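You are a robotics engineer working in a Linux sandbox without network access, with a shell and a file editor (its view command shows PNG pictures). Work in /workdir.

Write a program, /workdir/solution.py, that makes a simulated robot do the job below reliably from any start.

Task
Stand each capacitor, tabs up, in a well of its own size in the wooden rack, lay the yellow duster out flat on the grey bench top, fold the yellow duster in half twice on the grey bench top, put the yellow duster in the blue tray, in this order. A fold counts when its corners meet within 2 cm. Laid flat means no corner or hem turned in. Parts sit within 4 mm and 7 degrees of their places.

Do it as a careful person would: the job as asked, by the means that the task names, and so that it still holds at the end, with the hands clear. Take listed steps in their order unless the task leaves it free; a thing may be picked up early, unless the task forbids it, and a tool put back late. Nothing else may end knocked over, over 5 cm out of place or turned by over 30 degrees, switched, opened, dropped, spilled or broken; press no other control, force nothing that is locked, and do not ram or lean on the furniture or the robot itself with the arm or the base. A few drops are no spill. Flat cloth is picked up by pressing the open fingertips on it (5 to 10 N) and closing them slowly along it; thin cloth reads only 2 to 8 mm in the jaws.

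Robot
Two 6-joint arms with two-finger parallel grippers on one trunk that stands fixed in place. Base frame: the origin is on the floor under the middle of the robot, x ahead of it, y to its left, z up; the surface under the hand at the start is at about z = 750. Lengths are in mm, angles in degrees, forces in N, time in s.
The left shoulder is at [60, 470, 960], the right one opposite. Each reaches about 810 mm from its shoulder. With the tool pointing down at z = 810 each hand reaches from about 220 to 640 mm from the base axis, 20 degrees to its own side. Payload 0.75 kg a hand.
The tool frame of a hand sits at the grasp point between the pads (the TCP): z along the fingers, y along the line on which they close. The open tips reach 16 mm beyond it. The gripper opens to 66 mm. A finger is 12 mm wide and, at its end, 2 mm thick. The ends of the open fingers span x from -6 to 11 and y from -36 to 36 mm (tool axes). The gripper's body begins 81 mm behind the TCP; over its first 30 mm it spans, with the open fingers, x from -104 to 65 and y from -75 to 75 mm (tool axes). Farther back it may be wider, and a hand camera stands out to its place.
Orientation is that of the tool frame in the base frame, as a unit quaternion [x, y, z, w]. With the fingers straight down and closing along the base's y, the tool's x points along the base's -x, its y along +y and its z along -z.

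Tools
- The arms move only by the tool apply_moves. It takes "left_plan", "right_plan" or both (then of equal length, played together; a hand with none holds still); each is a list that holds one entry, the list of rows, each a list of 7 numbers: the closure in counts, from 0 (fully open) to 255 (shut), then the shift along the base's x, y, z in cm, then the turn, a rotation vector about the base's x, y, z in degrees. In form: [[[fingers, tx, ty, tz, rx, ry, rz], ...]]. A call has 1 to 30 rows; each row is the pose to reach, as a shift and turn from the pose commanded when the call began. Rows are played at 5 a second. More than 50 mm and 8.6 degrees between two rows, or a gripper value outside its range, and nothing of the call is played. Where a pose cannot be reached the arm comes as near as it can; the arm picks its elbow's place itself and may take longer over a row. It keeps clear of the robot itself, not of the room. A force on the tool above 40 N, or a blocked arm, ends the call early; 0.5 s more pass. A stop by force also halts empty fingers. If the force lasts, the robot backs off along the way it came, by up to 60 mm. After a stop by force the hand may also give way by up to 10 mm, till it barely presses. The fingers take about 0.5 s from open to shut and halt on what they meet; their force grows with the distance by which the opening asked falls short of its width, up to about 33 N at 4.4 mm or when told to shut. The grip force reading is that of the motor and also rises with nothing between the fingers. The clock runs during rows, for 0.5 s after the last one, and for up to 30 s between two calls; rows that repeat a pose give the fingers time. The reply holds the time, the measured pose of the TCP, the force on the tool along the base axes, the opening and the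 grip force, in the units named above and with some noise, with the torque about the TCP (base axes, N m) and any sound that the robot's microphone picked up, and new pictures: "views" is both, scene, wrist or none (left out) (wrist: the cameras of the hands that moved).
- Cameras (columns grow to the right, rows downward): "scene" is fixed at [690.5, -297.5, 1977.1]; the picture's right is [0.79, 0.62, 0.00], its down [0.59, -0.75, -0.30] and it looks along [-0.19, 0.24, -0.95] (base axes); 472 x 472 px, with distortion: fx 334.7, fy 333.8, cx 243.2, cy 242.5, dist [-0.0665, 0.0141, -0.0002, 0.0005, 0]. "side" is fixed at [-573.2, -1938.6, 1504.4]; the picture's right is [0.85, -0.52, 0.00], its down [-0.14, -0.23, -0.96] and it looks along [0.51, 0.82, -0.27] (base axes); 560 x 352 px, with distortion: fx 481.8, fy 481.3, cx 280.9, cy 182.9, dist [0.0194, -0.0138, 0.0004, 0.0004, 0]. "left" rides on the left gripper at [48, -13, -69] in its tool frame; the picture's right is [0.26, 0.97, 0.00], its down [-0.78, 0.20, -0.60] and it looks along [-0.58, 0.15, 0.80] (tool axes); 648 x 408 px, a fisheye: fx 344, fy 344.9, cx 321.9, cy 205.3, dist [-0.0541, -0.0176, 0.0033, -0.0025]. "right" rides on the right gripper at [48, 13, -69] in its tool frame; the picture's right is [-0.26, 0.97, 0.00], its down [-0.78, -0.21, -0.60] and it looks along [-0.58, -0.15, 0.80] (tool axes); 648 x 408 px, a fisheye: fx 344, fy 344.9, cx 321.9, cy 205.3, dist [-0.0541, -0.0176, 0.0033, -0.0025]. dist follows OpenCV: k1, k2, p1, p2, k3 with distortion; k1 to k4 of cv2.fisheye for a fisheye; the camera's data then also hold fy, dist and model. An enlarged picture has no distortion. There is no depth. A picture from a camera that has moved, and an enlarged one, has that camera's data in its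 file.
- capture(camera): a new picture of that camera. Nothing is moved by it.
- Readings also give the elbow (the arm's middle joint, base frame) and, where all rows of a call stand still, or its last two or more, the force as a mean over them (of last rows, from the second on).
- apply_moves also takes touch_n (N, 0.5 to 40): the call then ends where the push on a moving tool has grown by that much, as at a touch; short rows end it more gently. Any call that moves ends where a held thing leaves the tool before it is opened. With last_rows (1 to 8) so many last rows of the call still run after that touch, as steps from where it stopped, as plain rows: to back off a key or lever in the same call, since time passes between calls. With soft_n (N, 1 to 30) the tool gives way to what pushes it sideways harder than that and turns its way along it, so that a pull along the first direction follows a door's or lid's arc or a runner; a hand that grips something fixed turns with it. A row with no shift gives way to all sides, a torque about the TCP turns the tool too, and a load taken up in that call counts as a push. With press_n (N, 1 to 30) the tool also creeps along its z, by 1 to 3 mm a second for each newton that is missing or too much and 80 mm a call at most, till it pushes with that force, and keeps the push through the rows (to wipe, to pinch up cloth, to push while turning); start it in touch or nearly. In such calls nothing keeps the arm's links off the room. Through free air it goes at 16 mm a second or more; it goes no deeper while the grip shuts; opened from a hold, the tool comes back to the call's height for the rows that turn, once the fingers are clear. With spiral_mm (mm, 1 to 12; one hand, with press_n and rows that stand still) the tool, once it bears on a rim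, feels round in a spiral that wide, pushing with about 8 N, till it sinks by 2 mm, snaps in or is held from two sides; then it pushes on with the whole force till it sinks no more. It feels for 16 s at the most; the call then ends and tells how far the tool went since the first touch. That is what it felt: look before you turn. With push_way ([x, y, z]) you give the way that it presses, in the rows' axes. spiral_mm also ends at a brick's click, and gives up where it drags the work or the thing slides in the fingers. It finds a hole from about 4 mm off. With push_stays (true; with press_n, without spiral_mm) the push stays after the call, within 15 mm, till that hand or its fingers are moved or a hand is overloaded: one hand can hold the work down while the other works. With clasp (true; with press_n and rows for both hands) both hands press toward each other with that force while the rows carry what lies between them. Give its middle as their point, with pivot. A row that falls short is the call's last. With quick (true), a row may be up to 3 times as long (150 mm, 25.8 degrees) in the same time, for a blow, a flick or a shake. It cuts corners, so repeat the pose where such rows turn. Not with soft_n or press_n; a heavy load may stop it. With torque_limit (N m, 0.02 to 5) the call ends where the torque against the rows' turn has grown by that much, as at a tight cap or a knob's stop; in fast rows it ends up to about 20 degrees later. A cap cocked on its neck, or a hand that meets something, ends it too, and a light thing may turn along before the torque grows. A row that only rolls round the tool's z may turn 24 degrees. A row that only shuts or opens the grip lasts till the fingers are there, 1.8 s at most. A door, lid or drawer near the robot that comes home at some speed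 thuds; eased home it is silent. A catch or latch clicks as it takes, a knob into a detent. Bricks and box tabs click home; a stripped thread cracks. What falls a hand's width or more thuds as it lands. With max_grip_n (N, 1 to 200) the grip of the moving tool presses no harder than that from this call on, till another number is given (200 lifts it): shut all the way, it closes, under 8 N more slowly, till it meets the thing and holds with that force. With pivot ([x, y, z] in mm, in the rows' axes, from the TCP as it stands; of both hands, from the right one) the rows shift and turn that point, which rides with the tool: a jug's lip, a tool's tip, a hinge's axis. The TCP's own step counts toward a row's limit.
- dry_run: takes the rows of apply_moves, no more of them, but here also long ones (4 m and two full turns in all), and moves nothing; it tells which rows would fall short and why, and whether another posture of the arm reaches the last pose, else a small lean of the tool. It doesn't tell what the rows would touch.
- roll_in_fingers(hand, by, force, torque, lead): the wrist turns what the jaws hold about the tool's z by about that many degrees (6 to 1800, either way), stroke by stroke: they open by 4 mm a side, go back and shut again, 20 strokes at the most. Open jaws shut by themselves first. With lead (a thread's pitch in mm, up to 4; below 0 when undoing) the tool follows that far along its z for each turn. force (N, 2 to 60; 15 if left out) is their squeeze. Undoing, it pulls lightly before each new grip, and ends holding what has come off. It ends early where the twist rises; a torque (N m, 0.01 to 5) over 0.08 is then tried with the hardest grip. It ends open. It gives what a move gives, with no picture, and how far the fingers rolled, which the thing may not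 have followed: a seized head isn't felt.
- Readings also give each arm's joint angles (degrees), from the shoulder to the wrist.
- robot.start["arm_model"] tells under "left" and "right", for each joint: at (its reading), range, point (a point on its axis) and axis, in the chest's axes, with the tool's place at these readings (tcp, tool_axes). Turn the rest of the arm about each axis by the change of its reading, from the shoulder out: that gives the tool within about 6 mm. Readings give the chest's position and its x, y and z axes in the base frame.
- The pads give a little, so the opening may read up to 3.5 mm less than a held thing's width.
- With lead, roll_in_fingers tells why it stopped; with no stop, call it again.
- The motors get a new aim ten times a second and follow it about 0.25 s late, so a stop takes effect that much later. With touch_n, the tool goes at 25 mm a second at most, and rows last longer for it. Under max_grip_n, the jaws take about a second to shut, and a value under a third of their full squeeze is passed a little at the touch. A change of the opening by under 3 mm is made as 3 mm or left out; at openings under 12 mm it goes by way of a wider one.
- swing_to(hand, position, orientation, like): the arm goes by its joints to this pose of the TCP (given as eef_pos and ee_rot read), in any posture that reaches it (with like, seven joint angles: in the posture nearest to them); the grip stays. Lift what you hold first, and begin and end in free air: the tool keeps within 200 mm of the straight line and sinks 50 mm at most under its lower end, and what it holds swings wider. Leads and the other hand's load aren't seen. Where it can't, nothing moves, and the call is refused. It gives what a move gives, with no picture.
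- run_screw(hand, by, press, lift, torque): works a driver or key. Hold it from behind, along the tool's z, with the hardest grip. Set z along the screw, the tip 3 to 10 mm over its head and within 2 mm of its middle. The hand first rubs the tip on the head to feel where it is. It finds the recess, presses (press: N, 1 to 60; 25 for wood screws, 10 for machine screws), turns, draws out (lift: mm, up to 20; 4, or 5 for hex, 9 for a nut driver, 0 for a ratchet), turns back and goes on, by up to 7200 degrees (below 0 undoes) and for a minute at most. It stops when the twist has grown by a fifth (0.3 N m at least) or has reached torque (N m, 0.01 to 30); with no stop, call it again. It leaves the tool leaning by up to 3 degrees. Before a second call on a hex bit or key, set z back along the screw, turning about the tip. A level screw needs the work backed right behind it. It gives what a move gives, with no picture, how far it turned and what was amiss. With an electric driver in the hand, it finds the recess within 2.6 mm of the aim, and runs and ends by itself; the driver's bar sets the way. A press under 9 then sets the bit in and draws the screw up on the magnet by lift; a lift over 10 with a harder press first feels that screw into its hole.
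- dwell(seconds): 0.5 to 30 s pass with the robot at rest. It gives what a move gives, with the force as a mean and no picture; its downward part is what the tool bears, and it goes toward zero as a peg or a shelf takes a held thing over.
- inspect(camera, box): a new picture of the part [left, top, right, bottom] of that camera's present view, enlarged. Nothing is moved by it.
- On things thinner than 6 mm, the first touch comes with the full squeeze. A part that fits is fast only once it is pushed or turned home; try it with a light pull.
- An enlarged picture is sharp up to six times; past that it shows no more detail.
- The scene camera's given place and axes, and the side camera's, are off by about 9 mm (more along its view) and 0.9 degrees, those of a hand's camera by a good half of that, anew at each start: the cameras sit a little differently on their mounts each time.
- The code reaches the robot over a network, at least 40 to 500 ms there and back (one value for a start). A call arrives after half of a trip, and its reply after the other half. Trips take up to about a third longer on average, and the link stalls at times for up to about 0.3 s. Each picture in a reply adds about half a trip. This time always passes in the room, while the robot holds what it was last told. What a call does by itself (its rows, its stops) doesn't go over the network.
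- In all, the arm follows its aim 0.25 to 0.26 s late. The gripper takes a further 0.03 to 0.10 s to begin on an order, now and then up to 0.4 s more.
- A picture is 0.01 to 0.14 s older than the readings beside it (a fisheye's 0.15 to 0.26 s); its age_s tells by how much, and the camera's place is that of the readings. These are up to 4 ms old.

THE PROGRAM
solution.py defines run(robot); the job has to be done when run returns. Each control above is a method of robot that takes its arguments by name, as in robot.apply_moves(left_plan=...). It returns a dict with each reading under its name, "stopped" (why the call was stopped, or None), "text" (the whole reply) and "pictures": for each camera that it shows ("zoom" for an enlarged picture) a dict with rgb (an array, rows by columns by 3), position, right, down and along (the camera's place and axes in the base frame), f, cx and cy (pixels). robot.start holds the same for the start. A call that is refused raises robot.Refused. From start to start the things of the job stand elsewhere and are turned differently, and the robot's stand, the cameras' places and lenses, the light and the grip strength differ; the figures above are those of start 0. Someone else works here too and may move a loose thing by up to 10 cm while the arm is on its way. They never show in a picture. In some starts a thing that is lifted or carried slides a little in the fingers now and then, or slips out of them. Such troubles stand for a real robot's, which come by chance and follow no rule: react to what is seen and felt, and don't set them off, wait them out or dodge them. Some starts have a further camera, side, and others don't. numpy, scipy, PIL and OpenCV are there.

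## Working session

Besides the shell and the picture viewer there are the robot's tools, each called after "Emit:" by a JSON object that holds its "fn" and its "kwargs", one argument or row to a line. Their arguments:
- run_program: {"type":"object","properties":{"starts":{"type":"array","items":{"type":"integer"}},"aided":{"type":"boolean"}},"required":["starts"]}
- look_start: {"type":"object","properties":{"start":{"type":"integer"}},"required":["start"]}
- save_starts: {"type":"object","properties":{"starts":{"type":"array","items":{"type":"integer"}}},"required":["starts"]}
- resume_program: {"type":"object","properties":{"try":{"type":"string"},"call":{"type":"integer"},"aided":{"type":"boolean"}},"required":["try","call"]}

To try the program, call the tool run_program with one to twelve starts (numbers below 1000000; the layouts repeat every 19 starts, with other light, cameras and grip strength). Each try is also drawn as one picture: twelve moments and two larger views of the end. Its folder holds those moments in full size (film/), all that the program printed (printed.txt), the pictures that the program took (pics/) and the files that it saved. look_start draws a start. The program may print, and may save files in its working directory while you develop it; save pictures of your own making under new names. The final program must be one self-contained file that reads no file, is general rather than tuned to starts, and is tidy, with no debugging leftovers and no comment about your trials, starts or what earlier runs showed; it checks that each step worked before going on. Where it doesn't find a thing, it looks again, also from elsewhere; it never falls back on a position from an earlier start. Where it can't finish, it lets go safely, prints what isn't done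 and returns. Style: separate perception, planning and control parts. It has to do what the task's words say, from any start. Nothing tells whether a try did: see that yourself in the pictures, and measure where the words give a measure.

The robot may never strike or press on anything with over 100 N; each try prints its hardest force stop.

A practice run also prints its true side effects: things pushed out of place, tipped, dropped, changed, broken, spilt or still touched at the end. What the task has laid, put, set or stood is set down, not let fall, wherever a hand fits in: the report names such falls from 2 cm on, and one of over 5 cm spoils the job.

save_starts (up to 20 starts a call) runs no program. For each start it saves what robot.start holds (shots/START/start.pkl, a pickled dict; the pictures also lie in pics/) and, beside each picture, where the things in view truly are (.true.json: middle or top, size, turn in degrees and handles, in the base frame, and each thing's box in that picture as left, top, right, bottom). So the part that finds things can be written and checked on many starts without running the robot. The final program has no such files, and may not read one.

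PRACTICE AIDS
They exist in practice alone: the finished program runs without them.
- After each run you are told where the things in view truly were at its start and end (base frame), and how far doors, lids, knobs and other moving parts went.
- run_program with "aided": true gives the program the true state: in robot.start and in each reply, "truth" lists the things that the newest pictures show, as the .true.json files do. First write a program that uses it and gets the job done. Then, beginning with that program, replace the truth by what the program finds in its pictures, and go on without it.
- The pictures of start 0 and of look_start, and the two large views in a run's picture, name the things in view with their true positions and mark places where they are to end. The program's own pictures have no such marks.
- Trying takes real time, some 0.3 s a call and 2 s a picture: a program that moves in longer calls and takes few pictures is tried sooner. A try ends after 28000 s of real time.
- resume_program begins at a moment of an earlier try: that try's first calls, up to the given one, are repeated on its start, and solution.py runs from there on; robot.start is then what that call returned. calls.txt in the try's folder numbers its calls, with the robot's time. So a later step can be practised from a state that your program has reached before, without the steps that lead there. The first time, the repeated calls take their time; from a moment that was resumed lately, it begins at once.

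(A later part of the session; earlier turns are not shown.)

View /workdir/v/a.png

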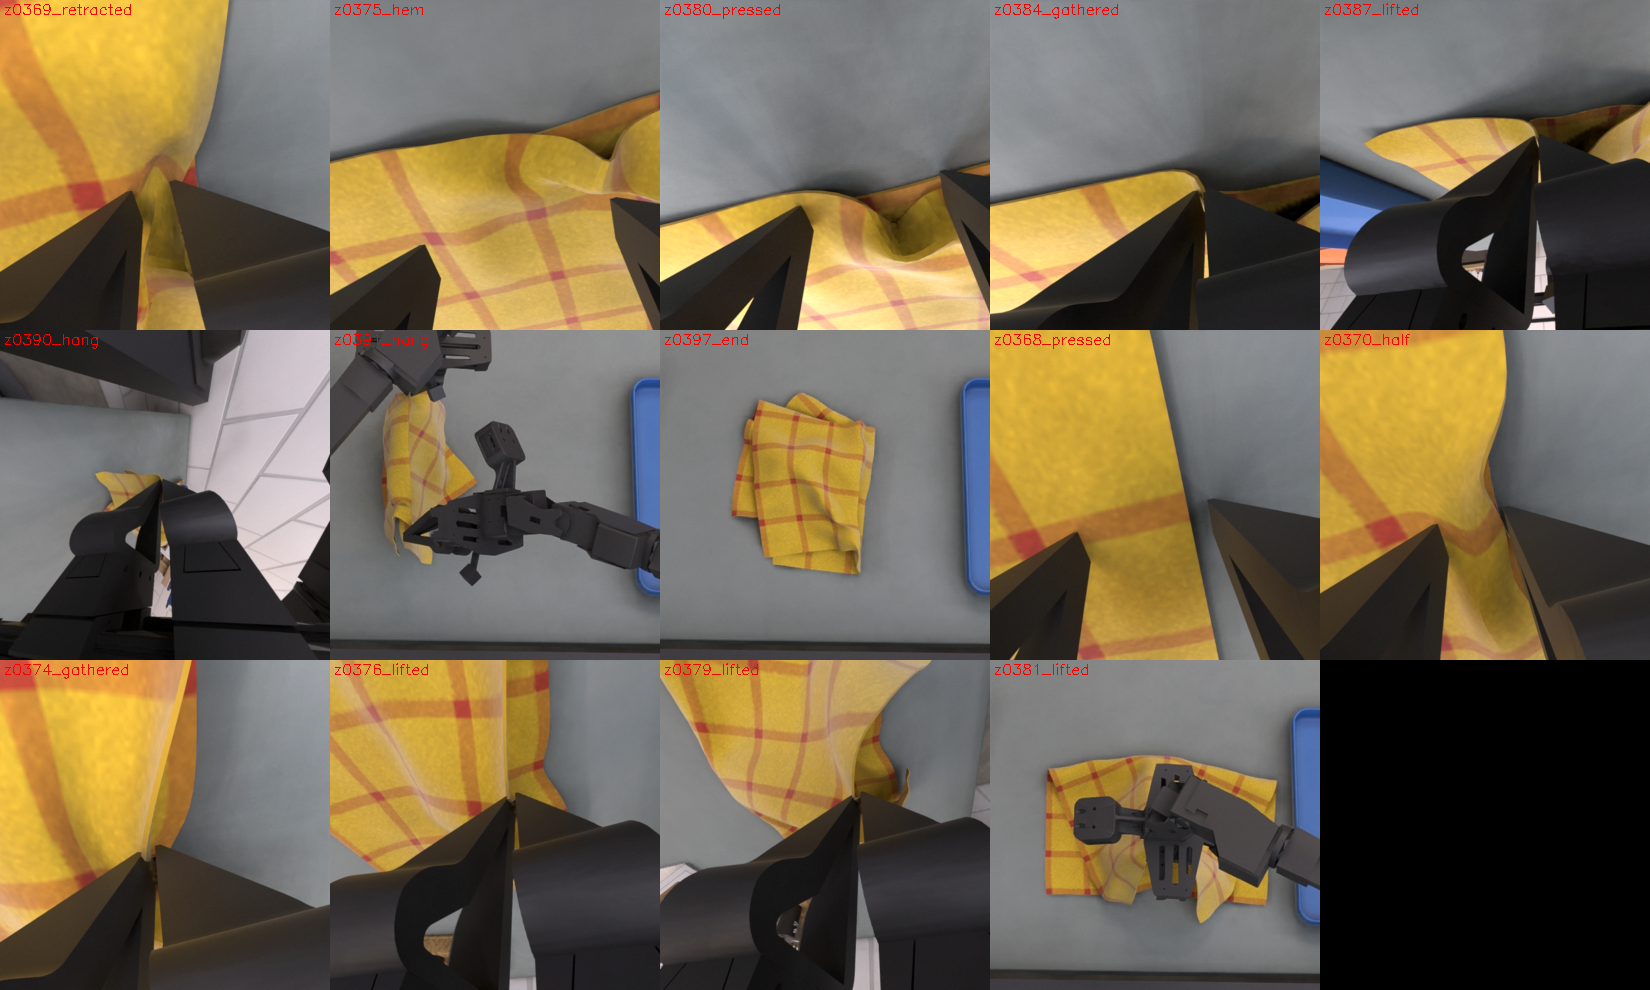

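```bash
cd /workdir && ls && wc -l src/*.py
```

```text
an1.py
an10.py
an11.py
an12.py
an13.py
an14.py
an15.py
an16.py
an17.py
an18.py
an19.py
an2.py
an20.py
an21.py
an22.py
an23.py
an24.py
an25.py
an26.py
an27.py
an28.py
an29.py
an3.py
an30.py
an31.py
an32.py
an33.py
an34.py
an35.py
an36.py
an37.py
an38.py
an39.py
an4.py
an40.py
an41.py
an42.py
an43.py
an44.py
an45.py
an46.py
an5.py
an6.py
an60.py
an62.py
an7.py
an70.py
an71.py
an72.py
an73.py
an74.py
an75.py
an76.py
an77.py
an8.py
an9.py
build.py
cal.pkl
cal_0.pkl
cal_12.pkl
dev_c1.py
dev_caps.py
dev_common.py
dev_ctl.py
dev_d1.py
dev_k0.py
dev_k1.py
dev_k10.py
dev_k11.py
dev_k12.py
dev_k13.py
dev_k14.py
dev_k15.py
dev_k16.py
dev_k17.py
dev_k18.py
dev_k19.py
dev_k2.py
dev_k20.py
dev_k21.py
dev_k22.py
dev_k23.py
dev_k3.py
dev_k4.py
dev_k5.py
dev_k6.py
dev_k7.py
dev_k8.py
dev_k9.py
dev_m0.py
dev_m1.py
dev_m10.py
dev_m2.py
dev_m3.py
dev_m4.py
dev_m5.py
dev_m6.py
dev_m7.py
dev_m8.py
dev_m9.py
dev_n1.py
dev_p1.py
dev_p2.py
dev_survey.py
e1.py
ed.py
geo.py
lg.sh
lib.py
mont.py
off.py
pics
rooms.pkl
runs
sheet.py
shots
solution.py
src
start0
ticket
undef.py
v
    57 src/a_head.py
   295 src/b_geometry.py
   307 src/c_perception.py
   257 src/d_capacitors.py
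   255 src/e_duster.py
    92 src/f_calibration.py
   336 src/g_planning.py
   385 src/gb_duster_plans.py
   287 src/h_control.py
   116 src/j_survey.py
   203 src/k_racking.py
   309 src/l_spreading.py
    94 src/m_folding.py
    28 src/z_run.py
  3021 total
```

```bash
cd /workdir && cat src/m_folding.py src/z_run.py && cat src/gb_duster_plans.py
```

```text
# ======================================================================================================
# The job: folding the duster, and putting it away
# ======================================================================================================

FOLDED_Z = CLOTH_Z + 7.0


def aim_as_planned(rig, room, plan, lies_right):
    """Sees that the duster lies right and takes the hands over their places, anew if it is moved meanwhile."""
    for _ in range(4):
        footprint = look_afresh(rig, room)
        if not lies_right(footprint):
            raise Trouble('its outline is not as it should be')
        touches = plan(room, rig.arms, footprint)
        if aim(rig, touches, footprint):
            return touches
    raise Trouble('the hands do not see the duster where it should be')


def aim_inside_edge(rig, room, touch, depth):
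    """The touch, moved to this depth inside the edge that the hand's camera sees below it."""
    return moved_ahead(room, replace(touch, point=edge_near(rig.look(touch.arm), touch.point, touch.way)), depth)


def fold_away(rig, room):
    """Lifts the duster by the middles of its long edges, and lays the halves down together, away from the robot."""
    touches = aim_as_planned(rig, room, first_fold_touches, lies_flat)
    rise, lay = first_fold_routes(room, touches)
    pinch_up(rig, touches, 9)
    carry_duster(rig, rise, 110)
    carry_duster(rig, lay, 110)
    release(rig, *rig.arms)


def fold_rightward(rig, room):
    """Lifts the halved duster by the line that halves it again, and lays it down toward the tray.

    Fingers that press on two flat layers take up only the upper one, so a pull first raises a ridge in both.
    """
    crease, edge = aim_as_planned(rig, room, second_fold_touches, lies_halved)
    rig.move({touch.arm: [touch.pose(12)] for touch in (crease, edge)}, speed=80, free=False)
    press_on(rig, [crease], 7)
    gather(rig, [crease], 7)
    crease, edge = moved_ahead(room, crease, RIDGE_PULL), moved_ahead(room, edge, RIDGE_PULL / 2)
    rig.move({touch.arm: [touch.pose(12)] for touch in (crease, edge)}, speed=30, free=False)
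    check_holds(crease.arm)
    edge = aim_inside_edge(rig, room, edge, RIDGE_DEPTH)
    rise, lay = second_fold_routes(room, (crease, edge))
    pinch_up(rig, [edge], 8)
    carry_duster(rig, rise, 110)
    carry_duster(rig, lay, 100)
    release(rig, *rig.arms)


def draw_into_tray(rig, room):
    """Draws the folded duster into the tray; if it slips from the fingers on the way, it is gripped again."""
    arm, footprint = rig.right, look_afresh(rig, room, FOLDED_Z)
    if not lies_quartered(footprint):
        raise Trouble('its outline is not as it should be')
    for _ in range(4):
        try:
            touch = crease_touch(room, arm, footprint)
            hover(rig, [touch])
            touch = aim_inside_edge(rig, room, touch, 8.0)
            route, end = tray_route(room, touch)
            pinch_up(rig, [touch], 10)
            carry_duster(rig, {arm: route}, 110)
            open_pleats(rig, [end])
        except Trouble as trouble:
            if holds_cloth(arm):
                raise
            print(f'Gripping the folded duster again: {trouble}.')
            release(rig, arm)
        footprint = look_afresh(rig, room, FOLDED_Z + TRAY_FLOOR_Z - BENCH_Z)
        if not lies_quartered(footprint, 10):
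            raise Trouble('it has come unfolded')
        if room.in_tray(footprint.points, margin=4).all():
            return
    raise Trouble('it does not come to lie in the tray')


def fold_and_stow(rig, room):
    """Lays the duster out, folds it twice and puts it in the tray; if it comes out wrong, all that is done anew."""
    for _ in range(6):
        lay_out_flat(rig, room)
        try:
            fold_away(rig, room)
            fold_rightward(rig, room)
            return draw_into_tray(rig, room)
        except Trouble as trouble:
            print(f'Laying the duster out anew: {trouble}.')
    raise Trouble('the duster does not fold neatly')


# ======================================================================================================
# The whole job
# ======================================================================================================

def let_go_safely(rig, room):
    """Sets down what the hands hold, and takes them clear."""
    try:
        put_down(rig, room)
        stand_back(rig)
    except Trouble as trouble:
        print(f'The hands stay where they are: {trouble}.')


def run(robot):
    rig, room = Rig(robot), None
    undone = ['standing the capacitors in their wells', 'laying out, folding and stowing the duster']
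    try:
        room, views = survey(rig)
        rack_capacitors(rig, room, views)
        del undone[0]
        fold_and_stow(rig, room)
        print('The job is done.')
    except Trouble as trouble:
        print(f'Stopping: {trouble}. Not done: {"; ".join(undone)}.')
        if room is not None:
            let_go_safely(rig, room)


# ======================================================================================================
# Planning: handling the duster
# ======================================================================================================

PLEAT_OPENING, PLEAT_TAIL, PLEAT_DEPTH = 44.0, 10.0, 13.0   # of a pinch at a corner: its width, and its distance from the edges
EDGE_SPAN = DUSTER_SIZE[1] - 2 * (PLEAT_TAIL + PLEAT_OPENING) + 6   # between two such pinches on a short edge
OVER_TRAY_Z = BENCH_Z + TRAY_SIZE[2] + 45    # a corner that is held this high does not catch on the tray


def tip_pose(point, axes):
    return make_pose(np.asarray(point, float) - axes @ TIP, axes)


def tilted_axes(yaw, lean, tilt):
    """Axes of a hand whose fingers are swung to its left by `tilt` degrees."""
    return turn(np.radians(tilt) * heading(np.radians(yaw))) @ tool_axes(yaw, lean)


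def degrees_of(vector):
    return float(np.degrees(bearing(vector)))


def hands_gap(first, second, opening=20.0):
    """How near two hands come to each other."""
    points = hand_points(opening)
    return cKDTree(carry(first, points)).query(carry(second, points))[0].min()


def within_reach(model, point, axes):
    """The pose with the fingertips at `point` that is tilted outward from these axes as little as the arm needs, or None."""
    outward = unit(at_height(point - model.chain.shoulder, 0.0))
    for tilt in np.radians(np.arange(0, 76, 3)):
        pose = tip_pose(point, turn(tilt * np.cross(outward, UP)) @ axes)
        if ease_of(model, pose) > 8:
            return pose
    return None


def carrying_pose(room, arm, point, yaw, lean, tilt=0.0):
    """A pose with the fingertips at `point` or, if something is in the way there, above it."""
    axes = tilted_axes(yaw, lean, tilt)
    for rise in np.arange(0.0, 160.0, 4.0):
        pose = within_reach(arm.model, point + rise * UP, axes)
        if pose is not None and room.clearance(pose, 10.0) > 5:
            return pose
    raise Trouble(f'the {arm.side} hand does not get to {np.round(point)}')


def finely(stops, spacing=45.0):
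    """Rows of numbers that begin with a point, with more put in so that the points are `spacing` apart at most."""
    stops = np.array(stops, float)
    rows = [stops[:1]]
    for first, second in zip(stops, stops[1:]):
        rows.append(np.linspace(first, second, int(np.linalg.norm((second - first)[..., :3], axis=-1).max() / spacing) + 2)[1:])
    return np.concatenate(rows)


def single_route(room, arm, stops):
    """Poses through stops of x, y, z of the fingertips, yaw and lean."""
    return [carrying_pose(room, arm, stop[:3], *stop[3:]) for stop in finely(stops)]


def pair_routes(room, arms, stops):
    """Routes for two hands through stops that each hold x, y, z, yaw, lean and perhaps tilt for both; the hands lean apart as needed."""
    routes = {arm: [] for arm in arms}
    for stop in finely(stops):
        across = np.cross(UP, unit(at_height(stop[1, :3] - stop[0, :3], 0.0)))
        for spread in np.radians(np.arange(0, 41, 4)):
            poses = [carrying_pose(room, arm, each[:3], *each[3:]) for arm, each in zip(arms, stop)]
            poses = [within_reach(arm.model, carry(pose, TIP), turn(way * spread * across) @ pose[:3, :3])
                     for arm, pose, way in zip(arms, poses, (-1, 1))]
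            if all(pose is not None for pose in poses) and hands_gap(*poses) > 16:
                break
        else:
            raise Trouble('the hands would meet')
        for arm, pose in zip(arms, poses):
            routes[arm].append(pose)
    return routes


def abreast(x, y, z, lean, yaw=0.0):
    """A stop for the left and the right hand that hold a short edge across `yaw`."""
    left = EDGE_SPAN / 2 * heading(np.radians(yaw + 90))
    return [np.r_[(x, y, z) + way * left, yaw - 12 * way, lean] for way in (1, -1)]


def joint_route(arm, start, end, count=10):
    """Poses from one near the present pose to another, along which the joints turn evenly."""
    joints = [arm.model.joints_for(start, arm.joints), arm.model.joints_for(end)]
    if joints[0] is None or joints[1] is None:
        raise Trouble(f'the {arm.side} arm does not reach {np.round(end[:3, 3])}')
    return [arm.model.tool(each) for each in np.linspace(*joints, count + 1)[1:]]


@dataclass(eq=False)
class Touch:
    """How a hand comes down on the duster; its fingers close across `yaw`, and it slides by `slide` while it presses."""
    arm: object
    point: np.ndarray
    yaw: float
    lean: float = 0.0
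    opening: float = PLEAT_OPENING
    slide: np.ndarray = field(default_factory=lambda: np.zeros(3))
    level: float = CLOTH_Z

    @property
    def way(self):
        return heading(np.radians(self.yaw))

    def pose(self, height=0.0, share=0.0):
        axes = tool_axes(self.yaw, self.lean)
        lower_edge = TIP + (5 * np.clip(self.lean / 10, -1, 1), 0, 0)
        return make_pose(at_height(self.point + share * self.slide, self.level + height) - axes @ lower_edge, axes)

    def hover(self):
        pose = self.pose(20) @ make_pose((0, 0, -40))
        return within_reach(self.arm.model, carry(pose, TIP), pose[:3, :3])

    def possible(self, room, ease):
        return (all(ease_of(self.arm.model, self.pose(15, share)) > ease for share in (0, 1))
                and all(room.clearance(self.pose(0, share), self.opening) > 3 for share in (0, 0.7))
                and self.hover() is not None and room.clearance(self.hover(), self.opening) > 3)


def fitted(room, touch, play=0.0, least=-40.0):
    """The possible touch that is most like this one in its lean and, within `play` degrees, in its yaw; or None."""
    if room.in_tray(touch.point):
        room, touch = room.with_open_tray(), replace(touch, level=CLOTH_Z + TRAY_FLOOR_Z - BENCH_Z)
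    ways = itertools.product(np.arange(-play, play + 1, 8.0), np.arange(-84.0, 85.0, 3.0), (9.0, 3.0))
    for yaw, lean, ease in sorted(ways, key=lambda way: abs(way[0]) + abs(way[1]) - 2 * way[2]):
        changed = replace(touch, yaw=touch.yaw + yaw, lean=touch.lean + lean)
        if least <= changed.lean < 45 and changed.possible(room, ease):
            return changed
    return None


def corner_touch(arm, point, along, inward):
    """A pinch at the corner `point` that closes `along` one edge, with the hand facing out over that edge."""
    middle = point + along * (PLEAT_TAIL + PLEAT_OPENING / 2) + inward * PLEAT_DEPTH
    return Touch(arm, middle, degrees_of(-inward), 20.0)


def square_to(along, toward):
    """The level direction at right angles to `along` that points to the side of `toward`."""
    across = np.cross(UP, along)
    return across * np.sign(across @ toward)


def outward_touch(room, arms, corner, side):
    """A pinch at a corner that closes along one of its sides and faces out over it, by the hand of that end; or None."""
    along = corner.sides[side]
    inward = square_to(along, corner.inward)
    arm = arms[0] if np.cross(along, inward)[2] < 0 else arms[1]
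    return fitted(room, corner_touch(arm, corner.point, along, inward), 24, least=-10.0)


def any_touch(room, arms, point, opening, yaws=()):
    """A pinch at a point by whichever hand gets there best, with one of these yaws if any are given; or None."""
    touches = []
    for arm in arms:
        natural = degrees_of(point - arm.model.chain.shoulder)
        for yaw in yaws or natural + np.array([0, 40, -40, 90, -90]):
            touch = fitted(room, Touch(arm, point, yaw, 5.0, opening))
            if touch is not None:
                touches.append((abs(touch.lean) + 0.15 * abs(np.degrees(wrapped(np.radians(yaw - natural)))), touch))
    return min(touches, key=lambda each: each[0], default=(0, None))[1]


def lane(room):
    """The near end and the middle line of the strip between the tray and the rack on which the duster is handled."""
    right = carry(room.tray, box_corners(TRAY_SIZE))[:, 1].max()
    left = carry(room.rack, box_corners(RACK_SIZE))[:, 1].min()
    near = max(room.bench[0, 3] - BENCH_SIZE[0] / 2, STAND_FRONT + 58)
    return near, min(right + DUSTER_SIZE[1] / 2 + 18, (right + left) / 2)


LOWEST_LEVEL_Z = 925.0                       # a level hand at this height has its camera above the capacitors
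HANGING_YAWS = (70.0, 32.0, 78.0, 45.0)      # of the hand that holds the duster up, in degrees inward
LEVEL_YAWS = (95.0, 122.0, 66.0)             # of the hand that takes its lowest corner


def hanging_pose(room, arm, yaw=HANGING_YAWS[0]):
    """Where a hand holds the duster high enough for the other one to take its lowest corner."""
    return tip_pose((395.0, lane(room)[1] + 25 * (arm.sign - 0.6), 1380.0), tool_axes(-yaw * arm.sign, 85))


def level_hand(arm, point, distance=0.0, yaw=LEVEL_YAWS[0]):
    """A hand that points across the bench from its own side, at a point so far ahead of its TCP."""
    return make_pose(at_height(point, max(point[2], LOWEST_LEVEL_Z)), tool_axes(-yaw * arm.sign, 88)) @ make_pose((0, 0, -distance))


def workable(room, arm, *poses):
    return all(ease_of(arm.model, pose) > 4 and room.clearance(pose) > 4 for pose in poses)


def side_views(room, arm, point):
    """Poses from which a level hand sees `point` from different sides."""
    poses = []
    for yaw in sorted(LEVEL_YAWS):
        ways = itertools.product(np.linspace(yaw, LEVEL_YAWS[0], 6), (175, 150))
        poses += [next((pose for pose in (level_hand(arm, point, far, way) for way, far in ways) if workable(room, arm, pose)), None)]
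    poses = [pose for pose in poses if pose is not None]
    if len(poses) < 2:
        raise Trouble(f'the {arm.side} hand cannot look round the hanging duster')
    return poses


def lowest_grip(room, arm, silhouettes, tip):
    """The width, the place and the yaw of the narrowest way in which a level hand can grip the duster's lowest tip; or None."""
    middle, grips = place_above_tip(silhouettes, tip, max(tip[2] + 19, LOWEST_LEVEL_Z)), []
    for silhouette in silhouettes:
        ends = silhouette.section(middle)
        point = middle + (np.ptp(ends) < 58) * ends.mean() * silhouette.left
        for yaw in np.linspace(abs(degrees_of(middle - silhouette.origin)), LEVEL_YAWS[0], 5):
            if workable(room, arm, level_hand(arm, point, 100, yaw), level_hand(arm, point, -5, yaw)):
                grips.append((np.ptp(ends), point, yaw))
                break
    return min(grips, key=lambda grip: max(grip[0], 28.0) + 0.1 * abs(grip[2] - LEVEL_YAWS[0]), default=None)


def first_touch(room, arms, footprint):
    """How to take up a duster that lies anyhow: at a corner if one shows, else at an outlying part."""
    for corner in footprint.corners():
        along = corner.sides[np.argmax(np.abs(corner.sides[:, 1]))]
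        wish = corner_touch(None, corner.point, along, square_to(along, corner.inward))
        touch = any_touch(room, arms, wish.point + 4 * corner.inward, 40.0, (wish.yaw, wish.yaw - 180))
        if corner.likeness > 0.25 and touch is not None:
            return touch
    points = footprint.points[::97]
    inner = points[footprint.value(footprint.depth(), points) > 14]
    reach = flat_distance(inner, footprint.points.mean(0)) - np.maximum(0.0, inner[:, 0] - 480)
    for point in inner[np.argsort(-reach)][::4]:
        touch = any_touch(room, arms, point, 54.0)
        if touch is not None:
            return touch
    raise Trouble('the duster is out of reach')


def apex_touch(room, arms, footprint, keeper):
    """With the duster laid out from its diagonal: a pinch at one of its two tips; or None.

    It is the tip that a short edge joins to the keeper's corner, or with no keeper the one that lies on top.
    """
    tips = []
    for arm, corner, side in itertools.product(arms, footprint.corners(), (0, 1)):
        way, short, long = at_height(arm.tip - corner.point, 0.0), corner.sides[side], corner.sides[1 - side]
        if corner.likeness > 0.4 and 170 < np.linalg.norm(way) < 305 and unit(way) @ short > 0.93:
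            touch = outward_touch(room, arms, corner, side)
            if touch is not None and touch.arm is not arm:
                tips.append((3 * (arm is keeper) + footprint.follows(corner.point + 55 * short + 150 * long, long), touch))
    return max(tips, key=lambda tip: tip[0], default=(0, None))[1]


def far_corner_touches(room, arms, footprint):
    """Pinches at the two corners of a short edge that lies across, on the far side of the duster; or None."""
    corners = [corner for corner in footprint.corners() if corner.true]
    for left, right in itertools.permutations(corners, 2):
        along = unit(right.point - left.point)
        inward = np.cross(along, UP)
        if (-45 < flat_distance(left.point, right.point) - DUSTER_SIZE[1] < 12 and inward[0] < -0.6
                and min(left.inward @ unit(inward + along), right.inward @ unit(inward - along)) > 0.9):
            touches = [fitted(room, replace(corner_touch(arm, corner.point, way, inward), yaw=degrees_of(-inward) - 12 * arm.sign,
                                            lean=32.0, slide=way * PLEAT_OPENING / 2), 24)
                       for arm, corner, way in zip(arms, (left, right), (along, -along))]
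            if all(touches) and hands_gap(*(touch.pose(0, 1) for touch in touches)) > 12:
                return touches
    return None


def pair_fitted(room, choices, play):
    """The first of several choices of two touches that both hands can make at once."""
    for choice in choices:
        touches = [fitted(room, touch, play) for touch in choice]
        if all(touches) and min(hands_gap(*(touch.pose(0, share) for touch in touches)) for share in (0, 1)) > 12:
            return touches
    raise Trouble('the hands do not get to their places on the duster')


def far_edge_touches(room, arms):
    """Where the pleats on a short edge are set down and opened, as far out as the duster's length needs."""
    near, middle = lane(room)
    return pair_fitted(room, ([Touch(arm, np.array([near + x, middle + arm.sign * (EDGE_SPAN / 2 - 3), CLOTH_Z]), -12.0 * arm.sign, 36.0,
                                     slide=np.array([4, arm.sign * 0.75 * PLEAT_OPENING, 0])) for arm in arms]
                              for x in range(372, 280, -12)), 24)


def smoothing_touches(room, arms, footprint):
    """Strokes near the far corners of the open duster that draw it smooth, and wholly onto the bench."""
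    near, middle = lane(room)
    points = footprint.points
    far, aside = np.percentile(points[:, 0], 99), np.median(points[:, 1])
    shift = np.array([np.clip(near + 12 - np.percentile(points[:, 0], 0.3), 14, 70), np.clip(middle - aside, -30, 30), 0])
    return pair_fitted(room, ([Touch(arm, np.array([far - back, aside + arm.sign * (DUSTER_SIZE[1] / 2 - inset), CLOTH_Z]),
                                     -24.0 * arm.sign, 28.0, 40.0, shift + (0, 12 * arm.sign, 0)) for arm in arms]
                              for back in (30, 50, 75, 100) for inset in (32, 52)), 24)


def first_fold_touches(room, arms, footprint):
    """Pinches at the middles of the long edges."""
    right, left = footprint.halving_points(footprint.frame()[0][:3, 0], (13, 13))
    yaw = degrees_of(left - right)
    return pair_fitted(room, ([Touch(arms[0], left, yaw - 180, 12.0, 47.0), Touch(arms[1], right, yaw, lean, 47.0)]
                              for lean in (12.0, 24.0)), 0)


RIDGE_PULL, RIDGE_DEPTH = 34.0, 10.0         # the pull that raises a ridge in both layers; the depth of the pinch on it


def second_fold_touches(room, arms, footprint):
    """Pinches on the line that halves the folded duster: on its upper layer near the crease, and at its open edge."""
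    far, near = footprint.halving_points(footprint.frame()[0][:3, 1], (38, 1))
    yaw = degrees_of(far - near)
    return pair_fitted(room, ([Touch(arms[0], far, yaw, 3.0, 52.0), Touch(arms[1], near, yaw, lean, 41.0)]
                              for lean in (22.0, 26.0, 30.0, 34.0)), 0)


def moved_ahead(room, touch, distance):
    """The same touch so much farther the way it faces."""
    moved = fitted(room, replace(touch, point=touch.point + distance * touch.way))
    if moved is None:
        raise Trouble('the duster lies out of reach')
    return moved


def crease_routes(room, touches, travel, path, slack=0.0):
    """Routes for the hands that hold a crease which is to be laid down in the direction `travel`.

    A stop of the path has x, y and z of the crease's middle, how far each hand's fingers are tilted back, and the share
    of their lean that the hands keep.
    """
    between = carry(touches[0].pose(), TIP) - carry(touches[1].pose(), TIP)
    along = square_to(travel, between)
    half, swing = (np.linalg.norm(between) - slack) / 2 * along, np.degrees(wrapped(bearing(along) - bearing(between)))
    backs = [-np.sign(heading(np.radians(touch.yaw + 90)) @ travel) for touch in touches]
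    stops = [[np.r_[stop[:3] + way * half, touch.yaw + swing, touch.lean * stop[5], back * tilt]
              for touch, way, back, tilt in zip(touches, (1, -1), backs, stop[3:5])] for stop in np.array(path, float)]
    return pair_routes(room, [touch.arm for touch in touches], stops)


FIRST_HANG_X = 258.0
# Ahead of the place where the halves hang: x, z, and the tilt of the fingers. The hems touch down at a low angle.
FIRST_LAY = ((0, 951, 35), (22, 940, 58), (50, 921, 58), (80, 894, 58), (175, 800, 35), (207, 770, 22), (215, 765, 20))
# To the left of the lane's middle: y, z, the tilts of both hands, and the share of their lean.
SECOND_LAY = ((120, 910, 0, 30, 1), (120, 907, 5, 42, 0.45), (120, 905, 10, 55, 0), (105, 875, 10, 58, 0), (65, 840, 5, 58, 0),
              (12, 800, 0, 55, 0), (-22, 774, 0, 50, 0), (-30, 768, 0, 48, 0))


def first_fold_routes(room, touches):
    """The routes that lift the duster till its halves hang together, and those that lay them down away from the robot."""
    x, y = (touches[0].point[0] + touches[1].point[0]) / 2, lane(room)[1]
    rise = ((x, 790, 0), (x - 10, 860, 0), (x - 60, 950, 0), (FIRST_HANG_X, FIRST_LAY[0][1], 0))
    lay = np.array(FIRST_LAY) + (FIRST_HANG_X, 0, 0)
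    return [crease_routes(room, touches, AHEAD, [(x, y, z, tilt, tilt, 1) for x, z, tilt in path]) for path in (rise, lay)]


def second_fold_routes(room, touches):
    """The same for the halved duster, which is laid down toward the tray."""
    x, y, _ = (touches[0].point + touches[1].point) / 2
    lay = [(x - RIDGE_PULL / 2, lane(room)[1] + aside, *rest) for aside, *rest in SECOND_LAY]
    rise = [(x, y, 790, 0, 0, 1), (x, y + 5, 830, 0, 5, 1), (x, y + 30, 915, 0, 15, 1), *lay[:3]]
    return [crease_routes(room, touches, RIGHTWARD, path, slack=3.0) for path in (rise, lay[2:])]


def crease_touch(room, arm, footprint):
    """The right hand's pinch on the middle of the folded duster's right edge; closing along it, it takes all layers."""
    pose, _ = footprint.frame()
    point = footprint.chord(pose[:3, 3], pose[:3, 1])[0]
    touch = fitted(room, Touch(arm, point, degrees_of(pose[:3, 1]), 12.0, 54.0))
    if touch is None:
        raise Trouble('the folded duster is out of reach')
    return touch


def tray_route(room, touch):
    """The way on which the folded duster is drawn by its right edge over the tray's rim, and the touch that sets it down."""
    turned = wrapped(yaw_of(room.tray), np.pi / 2)
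    half = np.abs(carry(level_pose(0, 0, 0, yaw_of(room.tray) - turned), TRAY_SIZE / 2))[1]
    tray = level_pose(*room.tray[:2, 3], 0.0, turned)
    way = np.array([(-10, half + 25, 815), (0, half - 25, 815), (0, 30, 790), (0, -60, 772)])
    way = way[min(3, np.sum(way[:, 1] > carry(inverse(tray), touch.point)[1] - 20)):]
    end = replace(touch, point=carry(tray, way[-1]), yaw=np.degrees(turned) + 90, lean=12.0, level=TRAY_FLOOR_Z + 4)
    stops = [np.r_[at_height(touch.point, touch.level + 37) + (10, -20, 0), touch.yaw, 12]]
    return single_route(room.with_open_tray(), touch.arm, stops + [np.r_[carry(tray, stop), end.yaw, end.lean] for stop in way]), end
```

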